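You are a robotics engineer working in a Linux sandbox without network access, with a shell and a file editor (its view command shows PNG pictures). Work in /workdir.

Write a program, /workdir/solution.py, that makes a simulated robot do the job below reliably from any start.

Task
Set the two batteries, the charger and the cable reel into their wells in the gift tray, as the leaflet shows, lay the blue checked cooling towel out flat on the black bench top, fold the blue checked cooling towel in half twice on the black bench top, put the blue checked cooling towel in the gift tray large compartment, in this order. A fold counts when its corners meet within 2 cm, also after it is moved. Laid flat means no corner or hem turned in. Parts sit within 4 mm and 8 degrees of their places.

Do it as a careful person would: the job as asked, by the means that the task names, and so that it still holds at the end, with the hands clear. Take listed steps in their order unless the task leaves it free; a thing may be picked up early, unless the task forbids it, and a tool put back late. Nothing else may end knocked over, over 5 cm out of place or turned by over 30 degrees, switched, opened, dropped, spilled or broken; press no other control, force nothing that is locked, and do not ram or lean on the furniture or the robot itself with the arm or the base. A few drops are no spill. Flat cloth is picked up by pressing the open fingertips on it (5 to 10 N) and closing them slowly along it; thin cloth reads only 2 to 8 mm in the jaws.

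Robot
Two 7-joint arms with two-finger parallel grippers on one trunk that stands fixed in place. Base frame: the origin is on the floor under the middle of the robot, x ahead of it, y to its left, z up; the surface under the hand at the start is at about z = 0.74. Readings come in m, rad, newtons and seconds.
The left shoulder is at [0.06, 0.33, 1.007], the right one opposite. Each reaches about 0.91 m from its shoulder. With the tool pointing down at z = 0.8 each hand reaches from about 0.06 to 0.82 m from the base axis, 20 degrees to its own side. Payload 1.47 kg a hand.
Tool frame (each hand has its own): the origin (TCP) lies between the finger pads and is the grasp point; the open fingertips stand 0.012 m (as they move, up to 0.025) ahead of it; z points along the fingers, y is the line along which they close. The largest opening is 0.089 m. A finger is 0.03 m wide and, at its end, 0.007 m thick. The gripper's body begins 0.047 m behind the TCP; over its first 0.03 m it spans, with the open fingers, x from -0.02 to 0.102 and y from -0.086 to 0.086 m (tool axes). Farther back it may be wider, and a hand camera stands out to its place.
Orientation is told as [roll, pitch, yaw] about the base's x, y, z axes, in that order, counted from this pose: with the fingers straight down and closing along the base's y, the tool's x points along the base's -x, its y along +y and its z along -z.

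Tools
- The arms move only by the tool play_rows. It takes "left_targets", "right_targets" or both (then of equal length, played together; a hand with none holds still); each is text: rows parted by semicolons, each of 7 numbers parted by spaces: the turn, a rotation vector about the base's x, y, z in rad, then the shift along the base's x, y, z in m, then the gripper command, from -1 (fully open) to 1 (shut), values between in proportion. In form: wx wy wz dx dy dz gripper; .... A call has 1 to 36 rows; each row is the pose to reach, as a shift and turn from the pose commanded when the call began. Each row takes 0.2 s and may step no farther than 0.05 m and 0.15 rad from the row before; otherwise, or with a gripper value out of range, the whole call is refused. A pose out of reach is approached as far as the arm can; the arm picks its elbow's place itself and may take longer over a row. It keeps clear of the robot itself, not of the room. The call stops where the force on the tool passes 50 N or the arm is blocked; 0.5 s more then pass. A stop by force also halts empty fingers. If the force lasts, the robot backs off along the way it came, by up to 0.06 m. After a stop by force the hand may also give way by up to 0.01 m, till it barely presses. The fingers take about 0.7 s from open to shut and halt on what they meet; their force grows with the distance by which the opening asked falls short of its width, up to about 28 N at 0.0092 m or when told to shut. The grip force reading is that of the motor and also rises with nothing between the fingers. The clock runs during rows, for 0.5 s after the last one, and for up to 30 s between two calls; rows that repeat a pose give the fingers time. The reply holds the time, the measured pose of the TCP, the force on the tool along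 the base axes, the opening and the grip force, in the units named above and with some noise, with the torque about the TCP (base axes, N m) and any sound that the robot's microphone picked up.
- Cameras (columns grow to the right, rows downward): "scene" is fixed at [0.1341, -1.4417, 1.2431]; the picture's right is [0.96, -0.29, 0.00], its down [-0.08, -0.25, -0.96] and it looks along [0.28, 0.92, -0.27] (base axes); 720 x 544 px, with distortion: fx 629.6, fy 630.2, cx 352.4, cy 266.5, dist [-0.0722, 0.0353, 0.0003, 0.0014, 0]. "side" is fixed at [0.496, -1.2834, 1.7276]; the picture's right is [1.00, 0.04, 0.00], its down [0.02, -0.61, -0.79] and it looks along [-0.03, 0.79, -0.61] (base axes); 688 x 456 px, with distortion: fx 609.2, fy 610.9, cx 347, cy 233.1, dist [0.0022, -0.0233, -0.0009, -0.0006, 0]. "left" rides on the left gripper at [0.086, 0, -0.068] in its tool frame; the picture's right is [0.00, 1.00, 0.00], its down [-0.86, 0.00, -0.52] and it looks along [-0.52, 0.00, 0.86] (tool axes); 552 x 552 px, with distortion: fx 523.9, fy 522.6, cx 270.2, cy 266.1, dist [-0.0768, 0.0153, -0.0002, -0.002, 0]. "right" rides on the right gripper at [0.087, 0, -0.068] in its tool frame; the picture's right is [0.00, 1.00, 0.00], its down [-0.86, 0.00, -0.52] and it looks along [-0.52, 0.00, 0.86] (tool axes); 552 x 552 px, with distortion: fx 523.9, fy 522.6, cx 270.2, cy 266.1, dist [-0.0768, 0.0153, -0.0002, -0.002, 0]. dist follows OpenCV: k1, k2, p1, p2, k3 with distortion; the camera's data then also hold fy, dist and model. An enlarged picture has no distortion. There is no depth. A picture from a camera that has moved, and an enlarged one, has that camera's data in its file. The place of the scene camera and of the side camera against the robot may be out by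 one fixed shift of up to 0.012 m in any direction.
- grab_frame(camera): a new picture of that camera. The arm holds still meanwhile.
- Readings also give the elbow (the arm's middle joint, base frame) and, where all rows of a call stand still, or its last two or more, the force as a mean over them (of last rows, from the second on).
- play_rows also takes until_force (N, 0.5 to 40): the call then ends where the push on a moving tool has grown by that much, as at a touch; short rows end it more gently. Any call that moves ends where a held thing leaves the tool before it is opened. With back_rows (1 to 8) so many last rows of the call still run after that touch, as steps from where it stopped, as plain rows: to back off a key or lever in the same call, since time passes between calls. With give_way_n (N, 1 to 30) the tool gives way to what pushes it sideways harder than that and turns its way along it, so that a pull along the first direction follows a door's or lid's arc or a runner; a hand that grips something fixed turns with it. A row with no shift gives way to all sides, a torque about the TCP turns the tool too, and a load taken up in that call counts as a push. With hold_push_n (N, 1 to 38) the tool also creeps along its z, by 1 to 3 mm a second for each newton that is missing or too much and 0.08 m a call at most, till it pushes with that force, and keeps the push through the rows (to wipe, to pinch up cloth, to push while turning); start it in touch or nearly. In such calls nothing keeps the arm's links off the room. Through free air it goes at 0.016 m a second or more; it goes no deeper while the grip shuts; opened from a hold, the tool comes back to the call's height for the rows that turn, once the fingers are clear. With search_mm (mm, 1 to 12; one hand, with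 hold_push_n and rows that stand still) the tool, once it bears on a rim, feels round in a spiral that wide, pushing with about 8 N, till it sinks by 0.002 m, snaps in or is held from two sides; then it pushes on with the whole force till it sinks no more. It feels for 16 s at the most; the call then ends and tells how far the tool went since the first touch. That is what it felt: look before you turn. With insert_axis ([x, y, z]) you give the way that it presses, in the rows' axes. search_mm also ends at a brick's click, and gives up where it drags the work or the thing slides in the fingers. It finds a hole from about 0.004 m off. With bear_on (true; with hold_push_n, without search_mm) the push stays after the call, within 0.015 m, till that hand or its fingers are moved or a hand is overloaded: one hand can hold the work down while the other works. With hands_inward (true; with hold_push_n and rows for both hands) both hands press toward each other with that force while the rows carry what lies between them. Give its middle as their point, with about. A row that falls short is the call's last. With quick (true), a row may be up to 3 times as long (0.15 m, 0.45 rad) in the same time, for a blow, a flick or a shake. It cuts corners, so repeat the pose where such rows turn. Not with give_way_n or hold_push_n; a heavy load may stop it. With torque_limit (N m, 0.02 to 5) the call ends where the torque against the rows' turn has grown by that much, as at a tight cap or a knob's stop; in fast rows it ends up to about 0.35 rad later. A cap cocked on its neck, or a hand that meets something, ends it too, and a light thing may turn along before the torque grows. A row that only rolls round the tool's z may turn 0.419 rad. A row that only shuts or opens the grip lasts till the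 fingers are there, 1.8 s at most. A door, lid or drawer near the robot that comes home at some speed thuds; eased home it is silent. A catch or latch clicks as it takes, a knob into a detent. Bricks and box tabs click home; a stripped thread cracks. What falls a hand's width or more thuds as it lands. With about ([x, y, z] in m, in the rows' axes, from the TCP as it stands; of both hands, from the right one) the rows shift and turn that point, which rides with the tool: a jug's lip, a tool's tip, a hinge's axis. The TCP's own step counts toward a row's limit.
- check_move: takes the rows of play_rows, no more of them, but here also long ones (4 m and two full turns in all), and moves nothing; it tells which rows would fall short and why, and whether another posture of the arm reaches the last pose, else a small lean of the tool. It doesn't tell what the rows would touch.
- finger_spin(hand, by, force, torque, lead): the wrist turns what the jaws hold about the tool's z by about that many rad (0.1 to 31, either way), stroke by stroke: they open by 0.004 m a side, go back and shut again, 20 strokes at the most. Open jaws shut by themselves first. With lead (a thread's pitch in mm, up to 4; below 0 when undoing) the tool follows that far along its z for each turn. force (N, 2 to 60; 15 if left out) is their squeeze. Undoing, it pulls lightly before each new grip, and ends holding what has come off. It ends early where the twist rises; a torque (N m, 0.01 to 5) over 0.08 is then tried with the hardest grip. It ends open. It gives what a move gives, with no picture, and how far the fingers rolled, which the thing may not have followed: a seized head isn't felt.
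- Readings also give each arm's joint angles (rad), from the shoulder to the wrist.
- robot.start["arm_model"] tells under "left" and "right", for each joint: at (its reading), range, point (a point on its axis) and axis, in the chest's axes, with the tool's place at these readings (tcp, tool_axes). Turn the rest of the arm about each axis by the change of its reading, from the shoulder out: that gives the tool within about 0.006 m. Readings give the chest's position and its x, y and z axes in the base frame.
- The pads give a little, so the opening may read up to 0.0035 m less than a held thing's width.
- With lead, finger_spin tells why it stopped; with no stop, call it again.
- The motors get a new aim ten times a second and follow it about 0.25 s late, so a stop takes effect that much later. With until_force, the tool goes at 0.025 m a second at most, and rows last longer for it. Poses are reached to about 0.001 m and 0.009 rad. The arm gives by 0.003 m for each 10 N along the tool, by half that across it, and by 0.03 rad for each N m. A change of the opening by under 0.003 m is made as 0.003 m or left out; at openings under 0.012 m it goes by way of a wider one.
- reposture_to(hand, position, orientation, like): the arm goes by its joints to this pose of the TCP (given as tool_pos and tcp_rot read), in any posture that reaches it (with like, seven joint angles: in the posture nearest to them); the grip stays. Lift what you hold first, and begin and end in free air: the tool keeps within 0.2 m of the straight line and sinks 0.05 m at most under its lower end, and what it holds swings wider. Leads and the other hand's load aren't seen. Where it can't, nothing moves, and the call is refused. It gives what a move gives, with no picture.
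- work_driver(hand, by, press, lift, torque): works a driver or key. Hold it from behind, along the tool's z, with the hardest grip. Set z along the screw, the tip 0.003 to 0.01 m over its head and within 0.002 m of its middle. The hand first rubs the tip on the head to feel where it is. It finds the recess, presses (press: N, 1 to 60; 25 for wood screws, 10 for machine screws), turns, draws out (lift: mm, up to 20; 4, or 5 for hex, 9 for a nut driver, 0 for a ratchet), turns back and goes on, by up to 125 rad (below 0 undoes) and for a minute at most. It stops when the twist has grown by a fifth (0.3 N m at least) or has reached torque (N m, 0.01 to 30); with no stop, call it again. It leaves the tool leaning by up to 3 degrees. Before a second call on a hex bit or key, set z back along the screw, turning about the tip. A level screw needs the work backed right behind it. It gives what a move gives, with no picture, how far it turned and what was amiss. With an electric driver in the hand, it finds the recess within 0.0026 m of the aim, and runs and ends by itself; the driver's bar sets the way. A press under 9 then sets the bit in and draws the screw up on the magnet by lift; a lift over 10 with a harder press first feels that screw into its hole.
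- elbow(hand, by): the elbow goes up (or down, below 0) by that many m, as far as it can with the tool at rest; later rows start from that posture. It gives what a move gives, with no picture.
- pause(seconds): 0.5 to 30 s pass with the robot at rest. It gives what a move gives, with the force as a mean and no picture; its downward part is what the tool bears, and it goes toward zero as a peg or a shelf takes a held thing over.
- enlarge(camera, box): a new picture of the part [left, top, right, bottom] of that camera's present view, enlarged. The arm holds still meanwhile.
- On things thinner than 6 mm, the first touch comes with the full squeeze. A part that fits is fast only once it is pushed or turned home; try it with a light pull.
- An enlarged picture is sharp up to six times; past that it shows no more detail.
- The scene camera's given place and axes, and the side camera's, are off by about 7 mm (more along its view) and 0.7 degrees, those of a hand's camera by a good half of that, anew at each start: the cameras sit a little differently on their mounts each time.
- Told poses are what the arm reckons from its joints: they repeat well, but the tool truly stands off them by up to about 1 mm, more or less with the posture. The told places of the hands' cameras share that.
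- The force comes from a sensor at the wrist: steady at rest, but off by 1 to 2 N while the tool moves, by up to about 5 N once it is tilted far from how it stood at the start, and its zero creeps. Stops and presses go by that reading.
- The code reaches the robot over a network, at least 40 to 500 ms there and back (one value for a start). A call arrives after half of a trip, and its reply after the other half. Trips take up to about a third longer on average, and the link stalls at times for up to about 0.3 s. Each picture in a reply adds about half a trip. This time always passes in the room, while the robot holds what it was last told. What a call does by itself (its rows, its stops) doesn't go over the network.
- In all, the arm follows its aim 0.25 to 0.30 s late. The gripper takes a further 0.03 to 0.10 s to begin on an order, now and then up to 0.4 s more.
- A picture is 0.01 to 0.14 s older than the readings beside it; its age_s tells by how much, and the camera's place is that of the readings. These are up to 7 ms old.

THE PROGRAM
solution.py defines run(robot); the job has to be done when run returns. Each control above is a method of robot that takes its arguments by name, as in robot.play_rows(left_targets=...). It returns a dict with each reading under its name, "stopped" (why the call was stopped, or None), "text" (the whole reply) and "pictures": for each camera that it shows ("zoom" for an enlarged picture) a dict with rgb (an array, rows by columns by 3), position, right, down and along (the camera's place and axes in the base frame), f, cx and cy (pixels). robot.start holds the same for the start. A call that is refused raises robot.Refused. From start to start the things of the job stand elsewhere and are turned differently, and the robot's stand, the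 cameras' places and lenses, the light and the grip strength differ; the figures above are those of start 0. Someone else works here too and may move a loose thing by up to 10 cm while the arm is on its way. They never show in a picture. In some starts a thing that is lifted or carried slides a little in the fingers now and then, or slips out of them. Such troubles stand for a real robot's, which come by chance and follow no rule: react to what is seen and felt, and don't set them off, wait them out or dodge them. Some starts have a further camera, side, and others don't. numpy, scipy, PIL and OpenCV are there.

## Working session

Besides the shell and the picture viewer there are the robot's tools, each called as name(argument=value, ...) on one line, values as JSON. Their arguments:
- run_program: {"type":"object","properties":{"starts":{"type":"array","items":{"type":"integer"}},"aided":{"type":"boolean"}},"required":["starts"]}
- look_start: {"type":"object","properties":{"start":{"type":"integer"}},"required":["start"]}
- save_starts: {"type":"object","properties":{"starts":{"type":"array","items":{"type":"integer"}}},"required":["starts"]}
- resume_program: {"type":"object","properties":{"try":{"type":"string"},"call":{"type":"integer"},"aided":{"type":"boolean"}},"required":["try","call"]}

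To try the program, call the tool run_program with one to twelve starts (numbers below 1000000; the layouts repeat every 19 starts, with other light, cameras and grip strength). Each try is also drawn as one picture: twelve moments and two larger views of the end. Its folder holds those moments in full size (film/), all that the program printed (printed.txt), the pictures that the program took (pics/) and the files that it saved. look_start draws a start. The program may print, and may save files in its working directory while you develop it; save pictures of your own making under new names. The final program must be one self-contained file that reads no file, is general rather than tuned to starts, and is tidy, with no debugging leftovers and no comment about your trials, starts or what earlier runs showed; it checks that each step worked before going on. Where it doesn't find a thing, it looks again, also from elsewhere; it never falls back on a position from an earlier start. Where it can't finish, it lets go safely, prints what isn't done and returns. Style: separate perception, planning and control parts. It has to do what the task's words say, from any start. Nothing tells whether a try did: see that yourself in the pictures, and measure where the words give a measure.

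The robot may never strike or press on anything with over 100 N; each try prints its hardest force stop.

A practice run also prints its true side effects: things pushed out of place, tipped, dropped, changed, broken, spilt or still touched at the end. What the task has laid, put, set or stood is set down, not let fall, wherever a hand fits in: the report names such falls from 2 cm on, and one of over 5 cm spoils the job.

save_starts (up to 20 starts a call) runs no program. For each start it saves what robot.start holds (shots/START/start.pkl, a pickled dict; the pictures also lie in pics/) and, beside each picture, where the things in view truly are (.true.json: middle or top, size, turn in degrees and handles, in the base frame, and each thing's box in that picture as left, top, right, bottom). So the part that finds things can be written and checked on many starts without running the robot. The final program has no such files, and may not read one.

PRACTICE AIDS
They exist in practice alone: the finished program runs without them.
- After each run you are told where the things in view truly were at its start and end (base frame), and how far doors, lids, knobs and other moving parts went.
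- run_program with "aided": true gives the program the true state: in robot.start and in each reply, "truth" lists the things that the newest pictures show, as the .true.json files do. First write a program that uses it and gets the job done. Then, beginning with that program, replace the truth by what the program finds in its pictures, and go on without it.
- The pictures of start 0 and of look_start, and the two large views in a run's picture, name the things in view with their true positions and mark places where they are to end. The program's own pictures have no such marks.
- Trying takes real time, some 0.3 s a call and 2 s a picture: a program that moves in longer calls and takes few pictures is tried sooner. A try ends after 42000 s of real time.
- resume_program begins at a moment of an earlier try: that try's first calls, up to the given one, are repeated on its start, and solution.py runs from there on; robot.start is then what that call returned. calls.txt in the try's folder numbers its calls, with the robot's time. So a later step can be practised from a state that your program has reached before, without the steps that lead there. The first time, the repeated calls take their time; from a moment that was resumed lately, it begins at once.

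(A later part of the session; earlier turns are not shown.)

```bash
cd /workdir/dev; cat e_cloth.py
```

```text
# ---------------------------------------------------------------- the job: handling cloth

PATIENCE = 2900  # seconds, after which the towel is not laid out any more
LAST_ROUND = PATIENCE - 800


class Slipped(Exception):
    """The towel is not where the hands expect it."""


class ClothHandler:
    """Sees, pinches, carries and releases the towel."""

    def __init__(self, bench):
        self.bench, self.arms, self.eyes = bench, bench.arms, bench.eyes
        self.area = WorkArea(bench.find_edge(), bench.tray)
        self.last_seen = self.area.centre + [0.1, 0.15]
        self.facing = {}

    def sheet(self, view, z=CLOTH_Z):
        return Sheet(view, functools.partial(self.area.shows_bench, view), z)

    def view_from_above(self, hand, xy, distance):
        target = at_height(xy, BENCH_Z)
        yaws = SIDE[hand] * math.pi * np.array([0.5, 1.5, 1.0])
        poses = [viewpoint(hand, target, distance, yaw, self.bench.tray, tilt=0.45) for yaw in yaws]
        pose = next(filter(None, poses), None)
        if pose:
            self.arms.approach({hand: pose})
        return self.eyes.look(hand)

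    def survey(self, distance=0.52, z=CLOTH_Z):
        """The whole towel as seen from above; it is searched for where it is not in its last place."""
        shifts = itertools.product((0.0, 0.25), (0.0, 0.3, -0.3))
        for xy in [self.last_seen] + [self.area.centre + shift for shift in shifts]:
            for _ in range(3):
                sheet = self.sheet(self.view_from_above(self.free_hand_for(xy), xy, distance), z)
                if sheet.area < 0.003:
                    break
                aim, xy = xy, (sheet.outline.min(axis=0) + sheet.outline.max(axis=0)) / 2
                if np.linalg.norm(xy - aim) < 0.05:
                    break
            if sheet.area > 0.003:
                self.last_seen = xy
                return sheet
        raise Unfinished("the towel was not found")

    def free_hand_for(self, xy):
        """The hand that is nearer to a place, after the other has made room."""
        hand, other = HANDS if xy[1] > -0.09 else HANDS[::-1]
        self.bench.park(other)
        return hand

    def hover_over(self, grip, spots, yaws):
        """Brings open hands over spots on the towel's edge and returns these as seen from there."""
        self.arms.approach({hand: grip.start(hand, spot, yaws[hand]).shifted(0.075 * UP).but(opening=FULL_OPENING)
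                            for hand, spot in spots.items()})
        seen = {}
        for hand, spot in spots.items():
            sheet = self.sheet(self.eyes.look(hand))
            if not len(sheet.outline) or np.linalg.norm(sheet.outline - spot.p, axis=1).min() > 0.022 + spot.blunt:
                raise Slipped
            seen[hand] = sheet.corner_near(spot)
            note("hover", hand, _D.n - 1, spot.p, (seen[hand].p - spot.p) * 1000, seen[hand].blunt * 1000, seen[hand].score)
        return seen

    def press_on(self, hand, grip, spot, yaw):
        """Sets the open fingertips down and tips the hand until both fingers bear. Returns the grip as it then is."""
        arms, start = self.arms, grip.start(hand, spot, yaw)
        arms.move({hand: start.shifted(0.02 * UP)}, step=0.02, settle=2)
        unloaded = arms.load(hand)
        arms.move({hand: start}, step=0.01)
        for _ in range(7):
            height = tips_of(arms.pose[hand])[2]
            arms.move({hand: grip.pose(hand, spot, yaw, grip.opening, height)}, settle=3, hold_push_n=grip.push)
            lever = bearing_point(arms.load(hand) - unloaded, arms.pose[hand]) @ spot.inward
            note("  touch", grip.thick * 1000, tips_of(arms.pose[hand])[2] * 1000, (arms.load(hand) - unloaded)[2], lever * 1000)
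            if -0.05 < lever < 0.012 or grip.thick > 0.006:
                break
            grip = grip.levelled(lever)
        return grip

    def take(self, grips, spots, yaws):
        """Pinches the towel at spots on its edge, deeper where a tip is missing. Returns the poses at the pinch."""
        poses = {}
        for hand, spot in self.hover_over(grips[0], spots, yaws).items():
            spot = replace(spot, p=spot.p + max(spot.blunt - 0.008, 0.0) * spot.inward)
            _, poses[hand] = self.pinch_by_any(hand, grips, spot, yaws[hand])
        return poses

    def pinch(self, hand, grip, spot, yaw):
        """Pinches the towel and lifts it a little. Returns the hand's pose at the pinch."""
        arms = self.arms
        grip = self.press_on(hand, grip, spot, yaw)
        arms.move({hand: grip.closing(hand, spot, yaw, tips_of(arms.pose[hand])[2])}, hold_push_n=grip.push)
        arms.move({hand: arms.pose[hand].shifted(0.002 * UP)})
        arms.move({hand: arms.pose[hand].but(opening=0.0)})
        note("pinched", arms.opening(hand) * 1000)
        pinched = arms.pose[hand]
        if arms.opening(hand) < grip.least:
            arms.move({hand: grip.start(hand, spot, yaw)}, jaw=0.012)
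            raise Slipped
        self.carry({hand: tip_pose(hand, tips_of(pinched)[:2] + grip.slack * spot.inward, 0.02, pinched.yaw)})
        note("lifted", arms.opening(hand) * 1000)
        if arms.opening(hand) <= grip.partial:
            arms.move({hand: [pinched, grip.start(hand, spot, yaw)]}, jaw=0.012)
            raise Slipped
        self.facing[hand] = yaw - angle_of(spot.inward)
        return pinched

    def pinch_by_any(self, hand, grips, spot, yaw):
        """Tries some grips in turn. Returns the one that holds and the pose at the pinch."""
        for grip in grips:
            with contextlib.suppress(Slipped):
                return grip, self.pinch(hand, grip, spot, yaw)
        raise Slipped

    def yaw_for(self, hand, inner):
        """The yaw that has a hand's inner finger on the given side."""
        return wrap(inner + self.facing[hand], middle_yaw(hand, self.area.centre))

    def holds(self, hand):
        return self.arms.pose[hand].opening == 0 and self.arms.opening(hand) > 0.0004

    def carry(self, paths, step=0.03, **options):
        """Moves hands that hold the towel, and sees that they still do."""
        stopped = self.arms.move(paths, step=step, **options)
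        if stopped or not all(map(self.holds, paths)):
            note("slipped", *[self.arms.opening(hand) * 1000 for hand in paths])
            raise Slipped

    def release(self, *hands, opening=0.05):
        arms = self.arms
        arms.move({hand: arms.pose[hand].but(opening=opening) for hand in hands}, jaw=0.012)
        arms.move({hand: arms.pose[hand].at_z(max(arms.pose[hand].p[2], 0.85)) for hand in hands})

    def put_down(self):
        """Lays whatever the hands still hold down in the work area and lets it go."""
        arms, area = self.arms, self.area
        holding = list(filter(self.holds, HANDS))
        for hand in set(HANDS) - set(holding[:1]):
            self.release(hand)
            self.bench.park(hand)
        for hand in holding[:1]:
            now = arms.pose[hand]
            line = laying_line(area.centre - [0.06, 0.0], area.centre + [0.14, 0.0], 0.2)
            stations = [(now.p[:2], HANGING), (line[0][0], HANGING), *line]
            arms.move({hand: [tip_pose(hand, xy, max(height, 0.03), now.yaw) for xy, height in stations]}, step=0.03)
            self.release(hand)
            self.last_seen = area.centre

    def let_go(self):
        """Lowers what the hands still hold to just above the bench or the tray, and releases it there."""
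        for hand in (hand for hand in HANDS if self.arms.pose[hand].opening == 0):
            pose = self.arms.pose[hand]
            if self.holds(hand):
                self.arms.move({hand: pose.at_z(min(pose.p[2], 0.81 if self.area.tray.covers(pose.p, 0.05) else 0.785))})
            self.release(hand)

    def shake_out(self):
        """Hangs the towel from a pleat in its top layer, which undoes its folds, and lays it in the work area."""
        for _ in range(4):
            view = self.view_from_above(self.free_hand_for(self.last_seen), self.last_seen, 0.45)
            cloth = blue_cloth(view, self.area.tray)
            hand, spot = pleat_spot(cloth, self.area.tray) if len(cloth) > 500 else (None, None)
            if hand is None:
                return
            yaw = jaw_yaw(hand, spot)
            self.bench.park(HANDS[hand == "left"])
            self.arms.approach({hand: PLEAT_GRIP.start(hand, spot, yaw).shifted(0.08 * UP)})
            try:
                self.pinch(hand, PLEAT_GRIP, spot, yaw)
                return self.put_down()
            except Slipped:
                self.let_go()

    def brush(self, hand, start, end):
        """Passes the fingers just over the folded towel to turn a hem back out. They stand apart, as shut ones snag it."""
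        arms, yaw = self.arms, jaw_yaw(hand, Corner(end, unit(start - end)))
        first, last = (tip_pose(hand, xy, 0.007, yaw, opening=0.016) for xy in (start, end))
        arms.approach({hand: first.shifted(0.035 * UP)})
        arms.move({hand: first}, step=0.012)
        arms.move({hand: last}, step=0.005, until_force=5)
        arms.move({hand: arms.pose[hand].at_z(0.84)})

    def feel_thickness(self, hand, corner, depths):
        """How high the cloth lies under a light press, at some depths inside a corner."""
        arms, yaw, heights = self.arms, jaw_yaw(hand, corner), []
        spots = [tip_pose(hand, corner.p + depth * corner.inward, 0.007, yaw) for depth in depths]
        self.bench.park(HANDS[hand == "left"])
        arms.approach({hand: spots[0].shifted(0.03 * UP)})
        for spot in spots:
            arms.move({hand: [arms.pose[hand].at_z(spot.p[2] + 0.02), spot.shifted(0.02 * UP), spot]}, step=0.012, settle=2)
            arms.move({hand: spot}, settle=8, hold_push_n=4)
            heights.append(tips_of(arms.pose[hand])[2])
        arms.move({hand: arms.pose[hand].at_z(0.84)})
        note("feel", np.array(heights) * 1000)
        return np.array(heights)

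    def slide(self, hand, path):
        """Presses lightly at the first of some poses and slides through the others."""
        arms = self.arms
        arms.approach({hand: path[0].shifted(0.04 * UP)})
        arms.move({hand: path[0]}, step=0.01, settle=2)
        arms.move({hand: path[0]}, settle=6, hold_push_n=2.5)
        arms.move({hand: [pose.at_z(arms.pose[hand].p[2]) for pose in path]}, settle=1, hold_push_n=2.5)
        arms.move({hand: arms.pose[hand].at_z(0.84)})

    def smooth(self, corners, layers):
        """Slides the top layer at some corners, given by hand with their shifts, and turns their tips back out."""
        def paths(heights):
            return {hand: smoothing_path(hand, *corners[hand], heights[hand]) for hand in corners}

        arms, push = self.arms, SMOOTHING_GRIP.push
        for hand in set(HANDS) - set(corners):
            self.bench.park(hand)
        starts = {hand: path[0] for hand, path in paths(dict.fromkeys(corners, 0.004 + 0.0015 * layers)).items()}
        if not arms.approach({hand: pose.shifted(0.03 * UP) for hand, pose in starts.items()}):
            return
        arms.move(starts, step=0.01, settle=2)
        arms.move(starts, settle=4, hold_push_n=push)
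        note("  press", *[(tips_of(arms.pose[h])[2] * 1000, arms.force(h)) for h in corners])
        arms.move(paths({hand: tips_of(arms.pose[hand])[2] for hand in corners}), settle=1, hold_push_n=push)
        note("  slid", *[(tips_of(arms.pose[h])[2] * 1000, arms.force(h)) for h in corners])
        arms.move({hand: arms.pose[hand].at_z(0.84) for hand in corners})


# ---------------------------------------------------------------- the job: laying the towel out flat

class Spreader:
    """Gets two corners of a long edge into the hands and lays the towel out from them."""

    def __init__(self, cloth):
        self.cloth, self.arms, self.area = cloth, cloth.arms, cloth.area
        self.shunned = []

    def lay_flat(self, anew=False):
        """Returns the towel as seen once it lies flat in the work area. With `anew` it is laid out at least once."""
        before, idle = None, 0
        while self.arms.clock < PATIENCE:
            sheet, flat = (self.cloth.survey(), False) if anew and not before else self.smooth_out()
            if flat:
                return sheet
            idle = idle + 1 if before and sheet.lies_as(before) else 0
            corners, before = idle < 2 and near_corners(sheet, self.area), sheet
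            try:
                if corners:
                    self.turn_over(corners)
                elif idle == 3:
                    self.cloth.shake_out()
                else:
                    self.untangle(sheet)
            except Slipped:
                self.cloth.put_down()
        raise Unfinished("the towel does not lie flat")

    def smooth_out(self):
        """Turns the corners of a towel that lies open back out. Returns it as then seen, and whether it lies flat."""
        for lap in range(3):
            sheet = self.cloth.survey()
            shape = sheet.shape
            if not shape or not shape.is_like(FLAT, 0.03) or np.linalg.norm(shape.middle - self.area.centre) > 0.05:
                break
            near, far = shape.corners[::3], shape.corners[1:3]
            if any(corner.blunt > (0.0095 if lap else 0.0135) for corner in near):  # it is tucked under
                break
            doubtful = [corner for corner in (far if lap else shape.corners) if corner.blunt > (0.008, 0.0105, 0.0135)[lap]]
            if not doubtful or lap == 2:
                return sheet, not doubtful and shape.is_like(FLAT)
            for corner in doubtful:
                self.cloth.smooth({"left" if corner.p[1] > shape.middle[1] else "right": (corner, np.zeros(2))}, layers=1)
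        return sheet, False

    def draw_taut(self, xy, inner):
        """Lifts the towel clear in both hands and draws them apart. Returns their distance and their yaws."""
        arms, cloth, height = self.arms, self.cloth, TOWEL_SHORT + 0.05
        apart = (arms.pose["left"].p - arms.pose["right"].p)[:2]
        span = min(np.linalg.norm(apart) - 0.02, 0.42)
        yaws = {hand: cloth.yaw_for(hand, inner[hand]) for hand in HANDS}
        closer = at_height(unit(apart) * 0.012, 0.0)
        cloth.carry({hand: within_reach(hand, arms.pose[hand].at_z(0.92).shifted(-SIDE[hand] * closer)) for hand in HANDS})
        cloth.carry(side_by_side(xy, height, span - 0.025, yaws), settle=2)
        slack = arms.force("right")[1] - arms.force("left")[1]
        while span < HANGING:
            cloth.carry(side_by_side(xy, height, span, yaws), settle=2)
            note("  span", span, arms.force("right")[1] - arms.force("left")[1] - slack)
            if arms.force("right")[1] - arms.force("left")[1] - slack > 1.0:
                break
            span += 0.008
        return span - 0.008, yaws

    def lay_out(self):
        """Lays the towel down from the corners in both hands. False, with both held, if they are no neighbours."""
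< truncated lines 296-315 >
...e diagonal."""
        area, y = self.area, max(self.area.right + 0.29, 0.05)
        span, yaws = self.draw_taut((area.near + 0.07, y), {"left": -math.pi / 2, "right": math.pi / 2})
        line = laying_line(np.array([area.near, y]), np.array([area.near + 0.27, y]), 0.23)
        self.cloth.carry(as_paths([side_by_side(xy, max(height, 0.012), span, yaws) for xy, height in line]))
        self.cloth.last_seen = np.array([area.near + 0.17, y])
        return span > 0.34

    def untangle(self, sheet):
        """Hangs the towel from one corner, which shows another. With no corner to be seen, any tip will do."""
        cloth, area = self.cloth, self.area
        shunned, self.shunned = self.shunned, []
        corners = [c for c in sheet.corners if c.score > 1.0 and can_pinch("left", c, area.tray)]
        corner = min(corners, key=lambda c: any(np.linalg.norm(c.p - p) < 0.07 for p in shunned), default=None)
        middle = sheet.outline.mean(axis=0)
        tips = sorted(sheet.outline[::10], key=lambda p: -np.linalg.norm(p - middle))
        first = corner or next((tip for tip in map(sheet.tip_at, tips) if can_pinch("left", tip, area.tray)), None)
        if first is None or not sheet.sure.all() and area.tray.covers(sheet.outline, 0.02).any():
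            return cloth.shake_out()
        cloth.bench.park("right")
        note("first", bool(corner))
        cloth.take(CORNER_GRIPS, {"left": first}, {"left": leading_yaw("left", first)})
        self.trail()
        if corner:
            self.take_second_corner()
        else:
            cloth.release("left")

    def trail(self):
        """Hangs the towel from the left hand and lays it down lengthwise, its far end toward the right hand."""
        now, area, yaw = self.arms.pose["left"], self.area, self.cloth.yaw_for("left", -math.pi / 2)
        start = np.array([area.near + 0.17, max(area.right + 0.08, -0.12)])
        line = laying_line(start, start + [0.0, HANGING], HANGING - 0.04)
        lift = [tip_pose("left", now.p[:2], 0.2, now.yaw), tip_pose("left", (start[0], now.p[1]), 0.45, yaw)]
        self.cloth.carry({"left": lift + [tip_pose("left", xy, max(height, 0.02), yaw) for xy, height in line]})
        self.cloth.last_seen = start + [0.0, HANGING / 2]

    def take_second_corner(self):
        """The right hand takes the corner that shares a long edge with the held one, if need be via the diagonal."""
        cloth, arms, diagonal = self.cloth, self.arms, []
        for lap in range(2):
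            held = arms.pose["left"].p[:2]
            sheet = cloth.sheet(cloth.view_from_above("right", (self.area.near + 0.14, held[1] - 0.31), 0.46))
            if not len(sheet.outline):
                raise Slipped
            note("second", _D.n - 1, [(c.score, np.linalg.norm(c.p - held)) for c in sheet.corners if c.score > 0.3], *(towel_truth() or []))
            neighbour = next((c for c in sheet.corners if c.score > 0.6 and 0.325 < np.linalg.norm(c.p - held) < 0.39
                              and c.inward @ heading(angle_of(held - c.p) - math.pi / 4) > 0.9
                              and can_pinch("right", c, self.area.tray)), None)
            if neighbour and lies_on_top(sheet, neighbour):
                cloth.take(CORNER_GRIPS, {"right": neighbour}, {"right": leading_yaw("right", neighbour)})
                if self.lay_out():
                    return
            elif lap:  # a neighbour lifted from beneath would hook the upper half over the held edge
                self.shunned = diagonal + ([neighbour.p] if neighbour else [])
                break
            else:
                tip = sheet.tip_farthest_from(held)
                cloth.take(CORNER_GRIPS, {"right": tip}, {"right": jaw_yaw("right", tip)})
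            long_enough = self.lay_triangle()
            diagonal = [tips_of(arms.pose[hand])[:2] for hand in HANDS]
            cloth.release("right")
            if not long_enough:
                break
        cloth.release("left")


# ---------------------------------------------------------------- the job: folding and packing the towel

class Folder:
    """Folds the flat towel twice and puts it in the tray."""

    def __init__(self, cloth, flat):
        self.cloth, self.arms, self.area = cloth, cloth.arms, cloth.area
        self.sheet, self.phases = flat, flat.corner_phases()

    def lies_like(self, size, slack):
        return bool(self.sheet.shape) and self.sheet.shape.is_like(size, slack)

    def fold_twice(self):
        """Whether the towel has come to lie folded twice with its corners together."""
        for fold, unfolded in ((self.fold_lengthwise, FLAT), (self.fold_across, HALF)):
            for _ in range(2):
                note("==", fold.__name__, "call", _D.calls)
                if fold():
                    break
                if not self.lies_like(unfolded, 0.016):
                    return False
            else:
                return False
        return True

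    def fold_lengthwise(self):
        """Takes the far corners onto the near ones."""
        cloth, sheet = self.cloth, self.sheet
        near_right, far_right, far_left, near_left = map(sheet.corner_by_check, sheet.shape.corners, self.phases)
        spots, targets = {"left": far_left, "right": far_right}, {"left": near_left, "right": near_right}
        turns = {hand: -SIDE[hand] * math.pi / 2 for hand in HANDS}
        yaws = {hand: jaw_yaw(hand, spots[hand], turns[hand]) for hand in HANDS}
        try:
            seen = cloth.hover_over(CORNER_GRIP, spots, yaws)
            arcs = {}
            for hand, target in targets.items():
                spot = replace(spots[hand], p=seen[hand].p)
                grip, start = cloth.pinch_by_any(hand, far_corner_grips(hand, seen[hand]), spot, yaws[hand])
                goal = mirrored(spot.p + (grip.depth - 0.005) * spot.inward, spots[hand], target)
                arcs[hand] = fold_arc(hand, start, goal, turns[hand], -0.45 * target.inward, 0.1, 0.012)
            cloth.carry(arcs, step=0.02)
            cloth.release(*HANDS, opening=0.04)
            cloth.last_seen = (sheet.shape.middle + sheet.shape.middle_of("near").p) / 2
        except Slipped:
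            cloth.let_go()
        return self.align(HALF, [near_left, near_right])

    def fold_across(self):
        """Takes the left end, both layers of it, onto the right end."""
        cloth, shape = self.cloth, self.sheet.shape
        corner = self.sheet.outermost(shape.corners[0])
        spot, target = (replace(end, p=end.p - 0.012 * corner.edges[0]) for end in map(shape.middle_of, ("left", "right")))
        turn = wrap(angle_of(-target.inward) - angle_of(spot.inward))
        yaw = jaw_yaw("left", spot)
        try:
            cloth.hover_over(TWO_LAYER_GRIP, {"left": spot}, {"left": yaw})
            _, start = cloth.pinch_by_any("left", FOLDING_GRIPS, spot, yaw)
            cloth.carry({"left": fold_arc("left", start, target.p + (TWO_LAYER_GRIP.depth + 0.004) * target.inward, turn,
                                          -0.3 * target.inward, 0.09, 0.02)}, step=0.025)
            cloth.release("left", opening=0.04)
            cloth.last_seen = (shape.middle + target.p) / 2
        except Slipped:
            cloth.let_go()
        self.sheet = cloth.survey(0.4)
        if not self.lies_like(QUARTER, 0.035):
            return False
        self.brush_flap(corner)
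        return self.align(QUARTER, [corner]) and self.is_even(self.sheet.outermost(self.sheet.shape.corners[0]))

    def brush_flap(self, corner):
        """The pinch leaves the flap's hem turned back: one hand holds the towel while the other brushes it out."""
        arms, (hold, strokes) = self.arms, brushing_plan(corner)
        arms.approach({"left": hold.shifted(0.05 * UP)})
        arms.move({"left": hold}, step=0.012)
        arms.move({"left": hold}, settle=3, hold_push_n=6, bear_on=True)
        for start, end in strokes:
            self.cloth.brush("right", start, end)
        arms.move({"left": arms.pose["left"].at_z(0.85)})

    def is_even(self, corner):
        """Whether the open corner feels as it should: a hidden layer that ends short makes it thin, a tucked one thick."""
        behind, tip, inside = self.cloth.feel_thickness("left", corner, (0.037, 0.02, 0.075))
        return tip > (behind + inside) / 2 + 0.00015 and max(tip, behind) < inside + 0.003

    def align(self, size, lower):
        """Slides the corners that were turned over onto the lower ones, as these were noted. True if they meet.

        After the first fold the top layer is kept a little short, so that the lower one can be seen."""
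        layers, distance, play, short = (2, 0.52, 0.008, (0.003, 0.0)) if size is HALF else (4, 0.36, 0.0, (0.002, 0.002))
        for lap in range(5):
            self.sheet = self.cloth.survey(distance, BENCH_Z + 0.0015 * layers)
            if not self.lies_like(size, 0.035):
                return False
            stacks = self.open_corners(size)
            lower = [lower_corner(*stack, noted, play) for stack, noted in zip(stacks, lower)]
            moves = [(top, goal.p + short - top.p) for (top, _), goal in zip(stacks, lower)]
            note("align", *[(mm(s), t.score, "show", mm(o.edges @ (o.p - t.p))) for (t, s), (_, o) in zip(moves, stacks)])
            moves = {hand: move if move[0].score > 1.0 else (outer, np.zeros(2))
                     for hand, move, (_, outer) in zip(HANDS, moves, stacks)
                     if np.linalg.norm(move[1]) > 0.004 + 0.001 * lap or move[0].score <= 1.0 or size is HALF and not lap}
            if not moves:
                return self.lies_like(size, 0.014) and all(top.gap_to(outer) < 0.014 for top, outer in stacks)
            self.cloth.smooth(moves, layers)
        return False

    def open_corners(self, size):
        """The top and the outermost corner wherever the folded towel's own corners lie on each other, left first."""
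        sheet = self.sheet
        near_right, _, _, near_left = sheet.shape.corners
        if size is QUARTER:
            return [sheet.stack_at(near_right, self.phases[3][::-1], 1, 3)]
        right, _, left, _ = sheet.shape.sides - 0.145  # the wider an end, the farther its layers are apart
        return [sheet.stack_at(near_left, self.phases[2][::-1], 1, 2, left),
                sheet.stack_at(near_right, self.phases[1][::-1], 0, 2, right)]

    def put_in_tray(self):
        """Tows the towel by its closed corner, where all layers hang together. True if it then lies folded in the tray."""
        cloth, bench, shape, hand = self.cloth, self.cloth.bench, self.sheet.shape, "right"
        bench.park("left")
        bench.locate_tray()
        tray = self.area.tray = bench.tray
        corner, bearing = shape.corners[2], angle_of(shape.points[2] - shape.points[0])
        for _ in range(5):
            note("== tow", corner.p, bearing)
            yaws = {hand: jaw_yaw(hand, corner, 1.5 * (tray.yaw + PACKED_BEARING - bearing))}
            try:
                if tray.covers(corner.p, 0.05):
                    self.arms.approach({hand: FOUR_LAYER_GRIP.start(hand, corner, yaws[hand]).shifted(0.075 * UP)})
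                    _, start = cloth.pinch_by_any(hand, TOWING_GRIPS, corner, yaws[hand])
                else:
                    start = cloth.take(TOWING_GRIPS, {hand: corner}, yaws)[hand]
                path = towing_path(hand, start, bearing, tray)
                for first in range(0, len(path), 4):  # the layers settle between short legs
                    cloth.carry({hand: path[first:first + 4]}, step=0.025)
                cloth.release(hand, opening=0.04)
            except Slipped:
                cloth.let_go()
            grip = tips_of(self.arms.pose[hand])[:2]
            bearing += self.arms.pose[hand].yaw - yaws[hand]
            cloth.last_seen = grip - 0.1 * heading(bearing)
            seen = blue_cloth(cloth.view_from_above(hand, cloth.last_seen, 0.38), tray)
            note("packed", _D.n - 1, len(seen) and (bounding_box(seen), room_in_compartment(seen, tray)), tips())
            if not is_folded_twice(seen):
                break
            if room_in_compartment(seen, tray) > -0.025:
                return self.settle_in_tray(hand, seen)
            corner, bearing = leading_corner(seen, grip)
            if not can_pinch(hand, corner, tray, FOUR_LAYER_GRIP):
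                break
        return False

    def settle_in_tray(self, hand, seen):
        """Slides the towel clear of the walls. True if it then lies there with its corners together."""
        cloth, tray = self.cloth, self.area.tray
        cloth.last_seen = tray.points([0.0, COMPARTMENT_Y, 0.0])[:2]
        for _ in range(3):
            if room_in_compartment(seen, tray) > 0.006:
                break
            cloth.slide(hand, centring_path(hand, seen, tray))
            seen = blue_cloth(cloth.view_from_above(hand, cloth.last_seen, 0.38), tray)
            note("centred", _D.n - 1, len(seen) and (bounding_box(seen), room_in_compartment(seen, tray)), tips())
            if not is_folded_twice(seen):
                return False
        corner, _ = leading_corner(seen, tray.points([-0.2, 0.2, 0.0])[:2])
        sheet = cloth.sheet(cloth.view_from_above(hand, corner.p + 0.08 * corner.inward, 0.36), TRAY_FLOOR + 0.006)
        top, outer = sheet.stack_at(corner, self.phases[3][::-1], 1, 4)
        note("in tray", _D.n - 1, mm(outer.edges @ (top.p - outer.p)), top.score, tips())
        return room_in_compartment(seen, tray) > 0.0 and top.score > 0.8 and top.gap_to(outer) < 0.015


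# ---------------------------------------------------------------- the whole job

def pack_towel(bench):
    """A towel that does not come out neat is opened and folded anew, as long as there is time."""
    cloth, towed = ClothHandler(bench), False
    for lap in itertools.count():
        note("== lap", lap)
        if towed or lap and cloth.survey().area < 0.6 * TOWEL_LONG * TOWEL_SHORT:
            cloth.shake_out()
        folder = Folder(cloth, Spreader(cloth).lay_flat(anew=lap > 0))
        neat = folder.fold_twice()
        towed = neat or bench.arms.clock > LAST_ROUND and folder.lies_like(QUARTER, 0.02)
        if towed and folder.put_in_tray() and neat:
            return
        if bench.arms.clock > LAST_ROUND:
            raise Unfinished("the towel's corners do not meet in the tray")
        print("The towel is not neat %s: folding it anew." % ("in the tray" if towed else "on the bench"))


def set_parts(bench):
    bench.get_to_know()
    PartSetter(bench).set_all()


def run(robot):
    bench = Bench(robot)
    steps = [("the parts into their wells", set_parts), ("the towel flat, folded twice and into the tray", pack_towel)]
    try:
        while steps:
            steps[0][1](bench)
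            del steps[0]
    except (Unfinished, robot.Refused) as trouble:
        print("Not done: %s (%s)" % ("; ".join(name for name, _ in steps), trouble))
    bench.withdraw()
```

```bash
cd /workdir/dev; cat c_cloth.py; cat a_head.py
```

```text
# ---------------------------------------------------------------- planning: the towel

HANGING = math.hypot(TOWEL_LONG, TOWEL_SHORT)
PACKED_BEARING = -math.atan2(*QUARTER)  # of the folded towel's diagonal toward its closed corner, in the tray


@dataclass
class WorkArea:
    """The free part of the bench, left of the tray, where the towel is laid out with its long edges across."""
    edge: float
    tray: Tray

    @property
    def right(self):
        return self.tray.centre[1] + TRAY_HALF[1]

    @property
    def near(self):
        return max(self.edge + 0.03, 0.275)

    @property
    def far(self):
        return self.near + TOWEL_SHORT

    @property
    def middle(self):
        """As far from the tray and the leaflet as the right arm's reach to the towel's corners and middle allows."""
        x, y = SHOULDER["right"]
        in_reach = min(y + aside + math.sqrt(max(0.68 ** 2 - (ahead - x) ** 2, 0.0))
                       for ahead, aside in ((self.far, TOWEL_LONG / 2), (self.near + TOWEL_SHORT / 2, 0.0)))
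        return max(np.clip(in_reach, self.right + 0.24, self.right + 0.35), 0.03)

    @property
    def centre(self):
        return np.array([self.far - TOWEL_SHORT / 2, self.middle])

    def shows_bench(self, view, points):
        """Which points on the bench are hidden by neither the tray nor the leaflet."""
        free = points[..., 0] > self.edge + 0.002
        for height in (0.0, 0.03, 0.1, 0.2):
            above = points + (view.centre - points) * height / (view.centre[2] - BENCH_Z)
            free &= ~self.tray.covers(above, 0.004) if height < 0.05 else True
            free &= ~self.tray.in_leaflet_zone(above)
        return free


def tip_pose(hand, xy, height, yaw, lean=(0.0, 0.0), opening=0.0):
    """The pose that has the fingertips at this height over a spot on the bench."""
    tips, lead = at_height(xy, BENCH_Z + height), fingertip_lead(opening)
    pose = within_reach(hand, Pose(tips + lead * UP, yaw, lean, opening))
    return pose.but(p=tips - lead * pose.axes[:, 2])


def tips_of(pose):
    """Where the fingertips are, with their height counted from the bench."""
    return pose.p + fingertip_lead(pose.opening) * pose.axes[:, 2] - BENCH_Z * UP


def jaw_yaw(hand, spot, turn=0.0):
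    """The yaw that sets the jaws across the cloth's edge and leaves the wrist most play for a turn."""
    return wrap(angle_of(spot.inward) + math.pi / 2, middle_yaw(hand, spot.p) - turn / 2, math.pi)


def leading_yaw(hand, spot):
    """The yaw that has the inner finger on the side from which the wrist can make every turn of a lay."""
    middle = middle_yaw(hand, spot.p)
    return np.clip(wrap(angle_of(spot.inward) - math.pi / 2, middle), middle - 2.8, middle + 2.8)


@dataclass
class Grip:
    """A way to pinch cloth: the inner finger holds it down while the outer one sweeps its edge up into a loop.

    `depth` is how far inside the edge the inner finger stands, `thick` how thick the cloth lies there,
    `slide` how far that finger first pushes the top layers on, `least` the thinnest catch that will hold,
    `slack` how far the hand goes inward as it lifts, and `partial` the thickest catch that still lacks a layer."""
    opening: float
    depth: float
    push: float
    thick: float
    slide: float = 0.0
    least: float = 0.0015
    slack: float = 0.003
    partial: float = 0.0

    def deeper(self):
        return replace(self, depth=self.depth + 0.006, least=0.001, partial=0.0)

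    def steeper(self, by):
        return replace(self, thick=self.thick + by)

    def pose(self, hand, spot, yaw, opening, height):
        lean = -self.thick / (max(opening, 0.018) + 0.007)
        return tip_pose(hand, spot.p + spot.inward * (self.depth - opening / 2), height, yaw, lean * spot.inward, opening)

    def start(self, hand, spot, yaw):
        return self.pose(hand, spot, yaw, self.opening, 0.005 + self.thick)

    def levelled(self, lever):
        """The grip tipped toward the finger that bears less, given how far inward of their middle the load acts."""
        return self.steeper((0.0006 + 0.1 * self.thick) * np.clip((lever - 0.007) / 0.02, -1, 1))

    def closing(self, hand, spot, yaw, height):
        return [self.pose(hand, replace(spot, p=spot.p + self.slide * min(1.0, 2 * share) * spot.inward), yaw, opening,
                          height + 0.0005 * (opening - self.opening) / self.opening)
                for share, opening in np.linspace([0.0, self.opening], [1.0, 0.01 + self.thick], 7)[1:]]


CORNER_GRIP = Grip(0.05, 0.032, 7, 0.0008)
TIP_GRIP = Grip(0.04, 0.021, 5, 0.0008, least=0.001)  # takes a tip that stands up by its faces
TWO_LAYER_GRIP = Grip(0.06, 0.044, 9, 0.002, slide=0.005, slack=0.012, partial=0.0032)  # a taut lift drags the top layer
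FOUR_LAYER_GRIP = Grip(0.056, 0.034, 9, 0.004, slide=0.012, partial=0.0027)  # without the slide, the lower layers lag
PLEAT_GRIP = Grip(0.045, 0.0225, 7, 0.0, least=0.001)  # both fingers on the cloth: it takes the top layer only
SMOOTHING_GRIP = Grip(0.014, 0.066, 3, -0.003)  # the inner finger bears, the outer one passes just over the cloth

CORNER_GRIPS = [CORNER_GRIP, CORNER_GRIP.deeper()]
FOLDING_GRIPS = [TWO_LAYER_GRIP.steeper(0.0003 * count) for count in range(4)]
TOWING_GRIPS = [FOUR_LAYER_GRIP, FOUR_LAYER_GRIP.steeper(0.0008), FOUR_LAYER_GRIP.deeper()]


def far_corner_grips(hand, corner):
    """The grips to try for the first fold.

    A left tip that stands up is taken by its faces: a crease would make it tuck under in the second fold."""
    return [TIP_GRIP, *CORNER_GRIPS] if hand == "left" and corner.blunt > 0.003 else CORNER_GRIPS


def mirrored(p, corner, target):
    """Where a point of the cloth comes to lie when the corner next to it is folded onto another."""
    return target.p + (corner.edges @ (p - corner.p))[::-1] @ target.edges


def smoothing_path(hand, corner, shift, height):
    """The poses that slide the top layer by a shift, hold it there and pass the outer finger over its corner."""
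    grip, yaw = replace(SMOOTHING_GRIP, depth=max(SMOOTHING_GRIP.depth, 2 * corner.blunt + 0.028)), jaw_yaw(hand, corner)
    stations = [(share, grip.opening) for share in np.linspace(0, 1, 6)]
    stations += [(1.0, opening) for opening in np.linspace(grip.opening, 0.086, 11)[1:]]
    return [grip.pose(hand, replace(corner, p=corner.p + share * shift), yaw, opening, height)
            for share, opening in stations]


def brushing_plan(corner):
    """For the towel folded twice, with this open corner: where the left hand holds it, and the right hand's strokes."""
    def at(depth, across):
        return corner.p + [depth, across] @ corner.edges

    across = corner.edges[1]
    hold = tip_pose("left", at(0.074, 0.16), 0.012, wrap(angle_of(-across), 1.5 * math.pi), 0.45 * across, 0.08)
    strokes = [(at(0.074, 0.085), at(0.074, -0.015)), (at(0.122, 0.09), at(0.122, -0.015)),
               (at(0.05, 0.085), at(0.0, -0.012))]
    return hold, strokes


def lower_corner(top, outer, noted, play):
    """Where the top layer's corner belongs: on the lower one, which may have slid by `play` since it was noted."""
    showing, lower = outer.edges @ (outer.p - top.p), outer.edges @ (noted.p - top.p)
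    depths = np.where(showing < -0.003, np.maximum(showing, lower - play), np.maximum(lower, 0.0))
    return replace(noted, p=top.p + depths @ outer.edges)


def bearing_point(load, pose):
    """Where, counted from between the fingertips, a load on them (force, torque about the TCP) acts."""
    moment = load[3:] - np.cross(fingertip_lead(pose.opening) * pose.axes[:, 2], load[:3])
    return left_of(moment[:2]) / max(load[2], 2.0)


def can_pinch(hand, spot, tray, grip=CORNER_GRIP):
    """Whether the hand reaches the spot upright, and its fingers find level ground there."""
    pose = grip.start(hand, spot, jaw_yaw(hand, spot))
    fingers = pose.p[:2] + np.array([[x, y] for x in np.linspace(-0.018, 0.018, 19) for y in np.linspace(-0.045, 0.045, 46)]
                                    ) @ np.array([left_of(spot.inward), spot.inward])
    return np.linalg.norm(pose.lean) < grip.thick / grip.opening + 0.025 and tray.ground_under(fingers).max() <= TRAY_FLOOR


def pleat_spot(cloth, tray):
    """A hand and a place well inside the towel's outline where it can pinch."""
    outline = np.float32(cv2.convexHull(np.float32(cloth)))
    for p in sorted(cloth[::23], key=lambda p: -cv2.pointPolygonTest(outline, tuple(p), True)):
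        for hand in sorted(HANDS, key=lambda hand: np.linalg.norm(p - SHOULDER[hand])):
            spot = Corner(p, heading(tray.yaw))
            if can_pinch(hand, spot, tray, PLEAT_GRIP):
                return hand, spot
    return None, None


def side_by_side(xy, height, span, yaws):
    return {hand: tip_pose(hand, (xy[0], xy[1] + SIDE[hand] * span / 2), height, yaws[hand]) for hand in HANDS}


def as_paths(stations):
    return {hand: [poses[hand] for poses in stations] for hand in stations[0]}


def laying_line(start, end, length):
    """Places and heights along which a hanging cloth is laid down, dragging its lower end a little."""
    way = unit(end - start)
    return [(start, length + 0.03), (end - way * length, length - 0.01), (end - way * 0.03, 0.04), (end, 0.006)]


def fold_arc(hand, start, goal, turn, lean, rise, end_height):
    """The poses that take a held edge over to its goal, too low to lift the crease."""
    stations = ((0.06, 0.3 * rise, 0.0), (0.25, 0.8 * rise, 0.3), (0.5, rise, 0.6), (0.75, 0.8 * rise, 0.9),
                (0.92, 0.35 * rise, 1.0), (1.0, end_height, 1.0))
    origin = tips_of(start)[:2]
    return [tip_pose(hand, origin + (goal - origin) * share, height, start.yaw + turn * min(1.0, share / 0.9), lean * tip)
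            for share, height, tip in stations]


def trailer_track(hand, first, bearing, last, final):
    """The places and bearings of a grip that tows a trailer between two states, steering as gently as its reach allows."""
    shares, drawbar = np.linspace(0, 1, 80), 0.14

    def track(values):
        steering = np.interp(shares, [0.0, 0.06, 0.25, 0.42, 0.6, 0.8, 1.0], [0.0, *values[1:]])
        step = values[0] / len(shares)
        bearings = bearing + np.cumsum(step * np.sin(steering) / drawbar)
        return first + step * np.cumsum(heading(bearings + steering).T, axis=0), bearings, steering

    def costs(values):
        places, bearings, steering = track(values)
        too_far = np.maximum(np.linalg.norm(places - SHOULDER[hand], axis=1) - 0.71, 0.0)
        return np.concatenate([2000 * (places[-1] - last), [200 * (bearings[-1] - final), 10 * values[0]], 100 * too_far,
                               steering ** 3 * np.where(steering > 0, 4.0, 1.0)])

    turn = np.clip(-1.5 * (bearing + 1.6), -1.0, 0.3)
    guess = [np.linalg.norm(last - first) + 0.1 * abs(bearing - final), turn, turn, turn, 0.0, 0.5, 0.5]
    values = least_squares(costs, guess, bounds=([0.0] + [-1.5] * 6, [1.5] * 7)).x
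    return *track(values)[:2], values[0]


def towing_path(hand, start, bearing, tray):
    """The poses that tow the folded towel by its closed corner into the large compartment.

    Its edges stay taut only while it is steered gently and kept low; else its layers shift or its sides curl under."""
    last, final = tray.points([0.078, -0.013, 0.0])[:2], tray.yaw + PACKED_BEARING - 0.04
    places, bearings, length = trailer_track(hand, tips_of(start)[:2], bearing, last, final)
    poses, count = [], len(places)
    for k in np.linspace(0, count - 1, 2 + round(length / 0.018)).round().astype(int)[1:]:
        run, left = length * (k + 1) / count, length * (count - 1 - k) / count
        off_tray = np.max(np.abs(tray.local(places[k])) - TRAY_HALF)
        height = min(np.interp(off_tray, [0.04, 0.11], [0.065, 0.02]), 0.03 + 0.35 * left, 0.025 + 0.7 * run)
        lean = min(4.0 * height, run / 0.3) * heading(bearings[k])
        poses.append(tip_pose(hand, places[k], height, start.yaw + bearings[k] - bearing, lean))
    return poses


def centring_path(hand, cloth, tray):
    """The poses in which both fingers, pressing on the folded towel, slide it to the middle of the large compartment."""
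    middle, lie, _, _ = bounding_box(cloth)
    goal, turn = tray.points([0.0, COMPARTMENT_Y, 0.0])[:2], wrap(tray.yaw - lie, 0.0, math.pi)
    yaw = jaw_yaw(hand, Corner(middle, heading(lie)))
    return [tip_pose(hand, middle + share * (goal - middle), 0.014, yaw + share * turn, opening=0.07)
            for share in np.linspace(0, 1, 9)]


def near_corners(sheet, area):
    """The two corners at the ends of the near long edge, by hand, if they are to be seen."""
    corners = [corner for corner in sheet.corners if corner.score > 0.6]
    if sheet.shape and sheet.area > 0.8 * TOWEL_LONG * TOWEL_SHORT:
        corners += [corner for corner in sheet.shape.corners if corner.blunt < 0.03]
    for left, right in itertools.permutations(corners, 2):
        across = angle_of(left.p - right.p)
        if (abs(left.gap_to(right) - TOWEL_LONG + 0.02) < 0.04 and math.sin(across) > 0.3
                and left.inward @ heading(across - 2.36) > 0.9 and right.inward @ heading(across - 0.79) > 0.9
                and can_pinch("left", left, area.tray) and can_pinch("right", right, area.tray)):
            return {"left": left, "right": right}
    return None


def lies_on_top(sheet, corner):
    """Whether, of a towel folded along a diagonal, the half with its near right corner is the upper one."""
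    along = heading(angle_of(corner.inward) + math.pi / 4)
    other = heading(angle_of(along) - 0.29)
    overlap = corner.p + 0.15 * along - 0.08 * left_of(along)
    strengths = [np.abs(sheet.check_waves(overlap - 0.045 * (way - left_of(way)), way, -left_of(way), 0.09)).sum()
                 for way in (along, other)]
    note("on top", strengths)
    return strengths[0] > strengths[1]
"""Packs the gift tray: the parts into their wells, then the towel, laid flat and folded twice, into its compartment.

Perception measures the tray, the parts and the towel in the pictures of the hands' cameras. Planning turns what was
measured into poses and paths. Control plays these on the arms. The job ties the three together: it checks every step
by sight or by touch and repeats what did not work. Lengths are in metres and angles in radians, in the base frame.
"""
import contextlib
import functools
import itertools
import math
from dataclasses import dataclass, replace

import cv2
import numpy as np
from scipy import ndimage
from scipy.optimize import least_squares
from scipy.spatial.transform import Rotation

HANDS = ("left", "right")
SIDE = {"left": 1, "right": -1}
FULL_OPENING = 0.089
TOOL_DOWN = np.diag([-1.0, 1.0, -1.0])
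SHOULDER = {"left": np.array([0.06, 0.33]), "right": np.array([0.06, -0.33])}
UP = np.array([0.0, 0.0, 1.0])
BENCH_Z = 0.74
LEAST_STRETCH, MOST_STRETCH = 0.14, 0.625
MOUNT_SPREAD = np.array([0.003, 0.003, 0.003, 0.005, 0.005, 0.005])


def unit(v):
    v = np.asarray(v, float)
    return v / max(np.linalg.norm(v), 1e-12)


def heading(angle):
    return np.array([np.cos(angle), np.sin(angle)])


def angle_of(v):
    return math.atan2(v[1], v[0])


def wrap(angle, around=0.0, period=2 * math.pi):
    """The equivalent of an angle that lies nearest to `around`."""
    return around + (angle - around + period / 2) % period - period / 2


def left_of(v):
    return np.array([-v[1], v[0]])


def at_height(xy, z):
    return np.array([xy[0], xy[1], z])


def bounding_box(outline):
    """The smallest rectangle round an outline: its middle, the direction of its length, its length and width."""
    middle, sides, turn = cv2.minAreaRect(np.float32(outline * 1000))
    yaw = math.radians(turn) + (math.pi / 2 if sides[0] < sides[1] else 0.0)
    return np.array(middle) / 1000, yaw, max(sides) / 1000, min(sides) / 1000


def disc(size):
    return cv2.getStructuringElement(cv2.MORPH_ELLIPSE, (round(size) | 1,) * 2)


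@dataclass
class Pose:
    """A hand's state: TCP, turn about the vertical (not wrapped), lean and jaw opening.

    `lean` points the way the wrist is tipped away from the TCP; its length is the angle."""
    p: np.ndarray
    yaw: float
    lean: np.ndarray = (0.0, 0.0)
    opening: float = FULL_OPENING

    def __post_init__(self):
        self.p = np.array(self.p, float)
        self.lean = np.array(self.lean, float)

    @property
    def axes(self):
        tip = Rotation.from_rotvec([-self.lean[1], self.lean[0], 0.0])
        return (tip * Rotation.from_rotvec([0.0, 0.0, self.yaw])).as_matrix() @ TOOL_DOWN

    @staticmethod
    def from_axes(p, axes, near_yaw, opening):
        back = -axes[:, 2]
        lean = unit(back[:2]) * math.acos(np.clip(back[2], -1, 1))
        upright = Rotation.from_rotvec([lean[1], -lean[0], 0.0]).as_matrix() @ axes
        return Pose(p, wrap(angle_of(-upright[:2, 0]), near_yaw), lean, opening)

    def but(self, **changes):
        return replace(self, **changes)

    def shifted(self, shift):
        return replace(self, p=self.p + shift)

    def at_z(self, z):
        return replace(self, p=at_height(self.p, z))

    def toward(self, other, share):
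        def mix(a, b):
            return a + (b - a) * share
        return Pose(mix(self.p, other.p), mix(self.yaw, other.yaw), mix(self.lean, other.lean),
                    mix(self.opening, other.opening))

    def turn_to(self, other):
        return abs(other.yaw - self.yaw) + np.linalg.norm(other.lean - self.lean)


def arm_stretch(hand, pose):
    """How far the wrist joint has to be from the shoulder for this pose."""
    along = pose.axes[:, 2]
    d = pose.p - 0.247 * along - at_height(SHOULDER[hand], 1.007)
    return math.hypot(d @ along, np.linalg.norm(np.cross(d, along)) - 0.076)


def wrist_offset(hand, pose):
    return pose.p[:2] - 0.247 * pose.axes[:2, 2] - SHOULDER[hand]


def within_reach(hand, pose):
    """The pose, leant toward the shoulder or away from it as far as is needed to reach it."""
    home = unit(SHOULDER[hand] - pose.p[:2]) * (1 if arm_stretch(hand, pose) > MOST_STRETCH else -1)
    for extra in np.arange(0.0, 1.1, 0.02):
        leant = pose.but(lean=pose.lean + extra * home)
        if LEAST_STRETCH < arm_stretch(hand, leant) <= MOST_STRETCH and np.linalg.norm(wrist_offset(hand, leant)) > 0.18:
            return leant
    return pose
```

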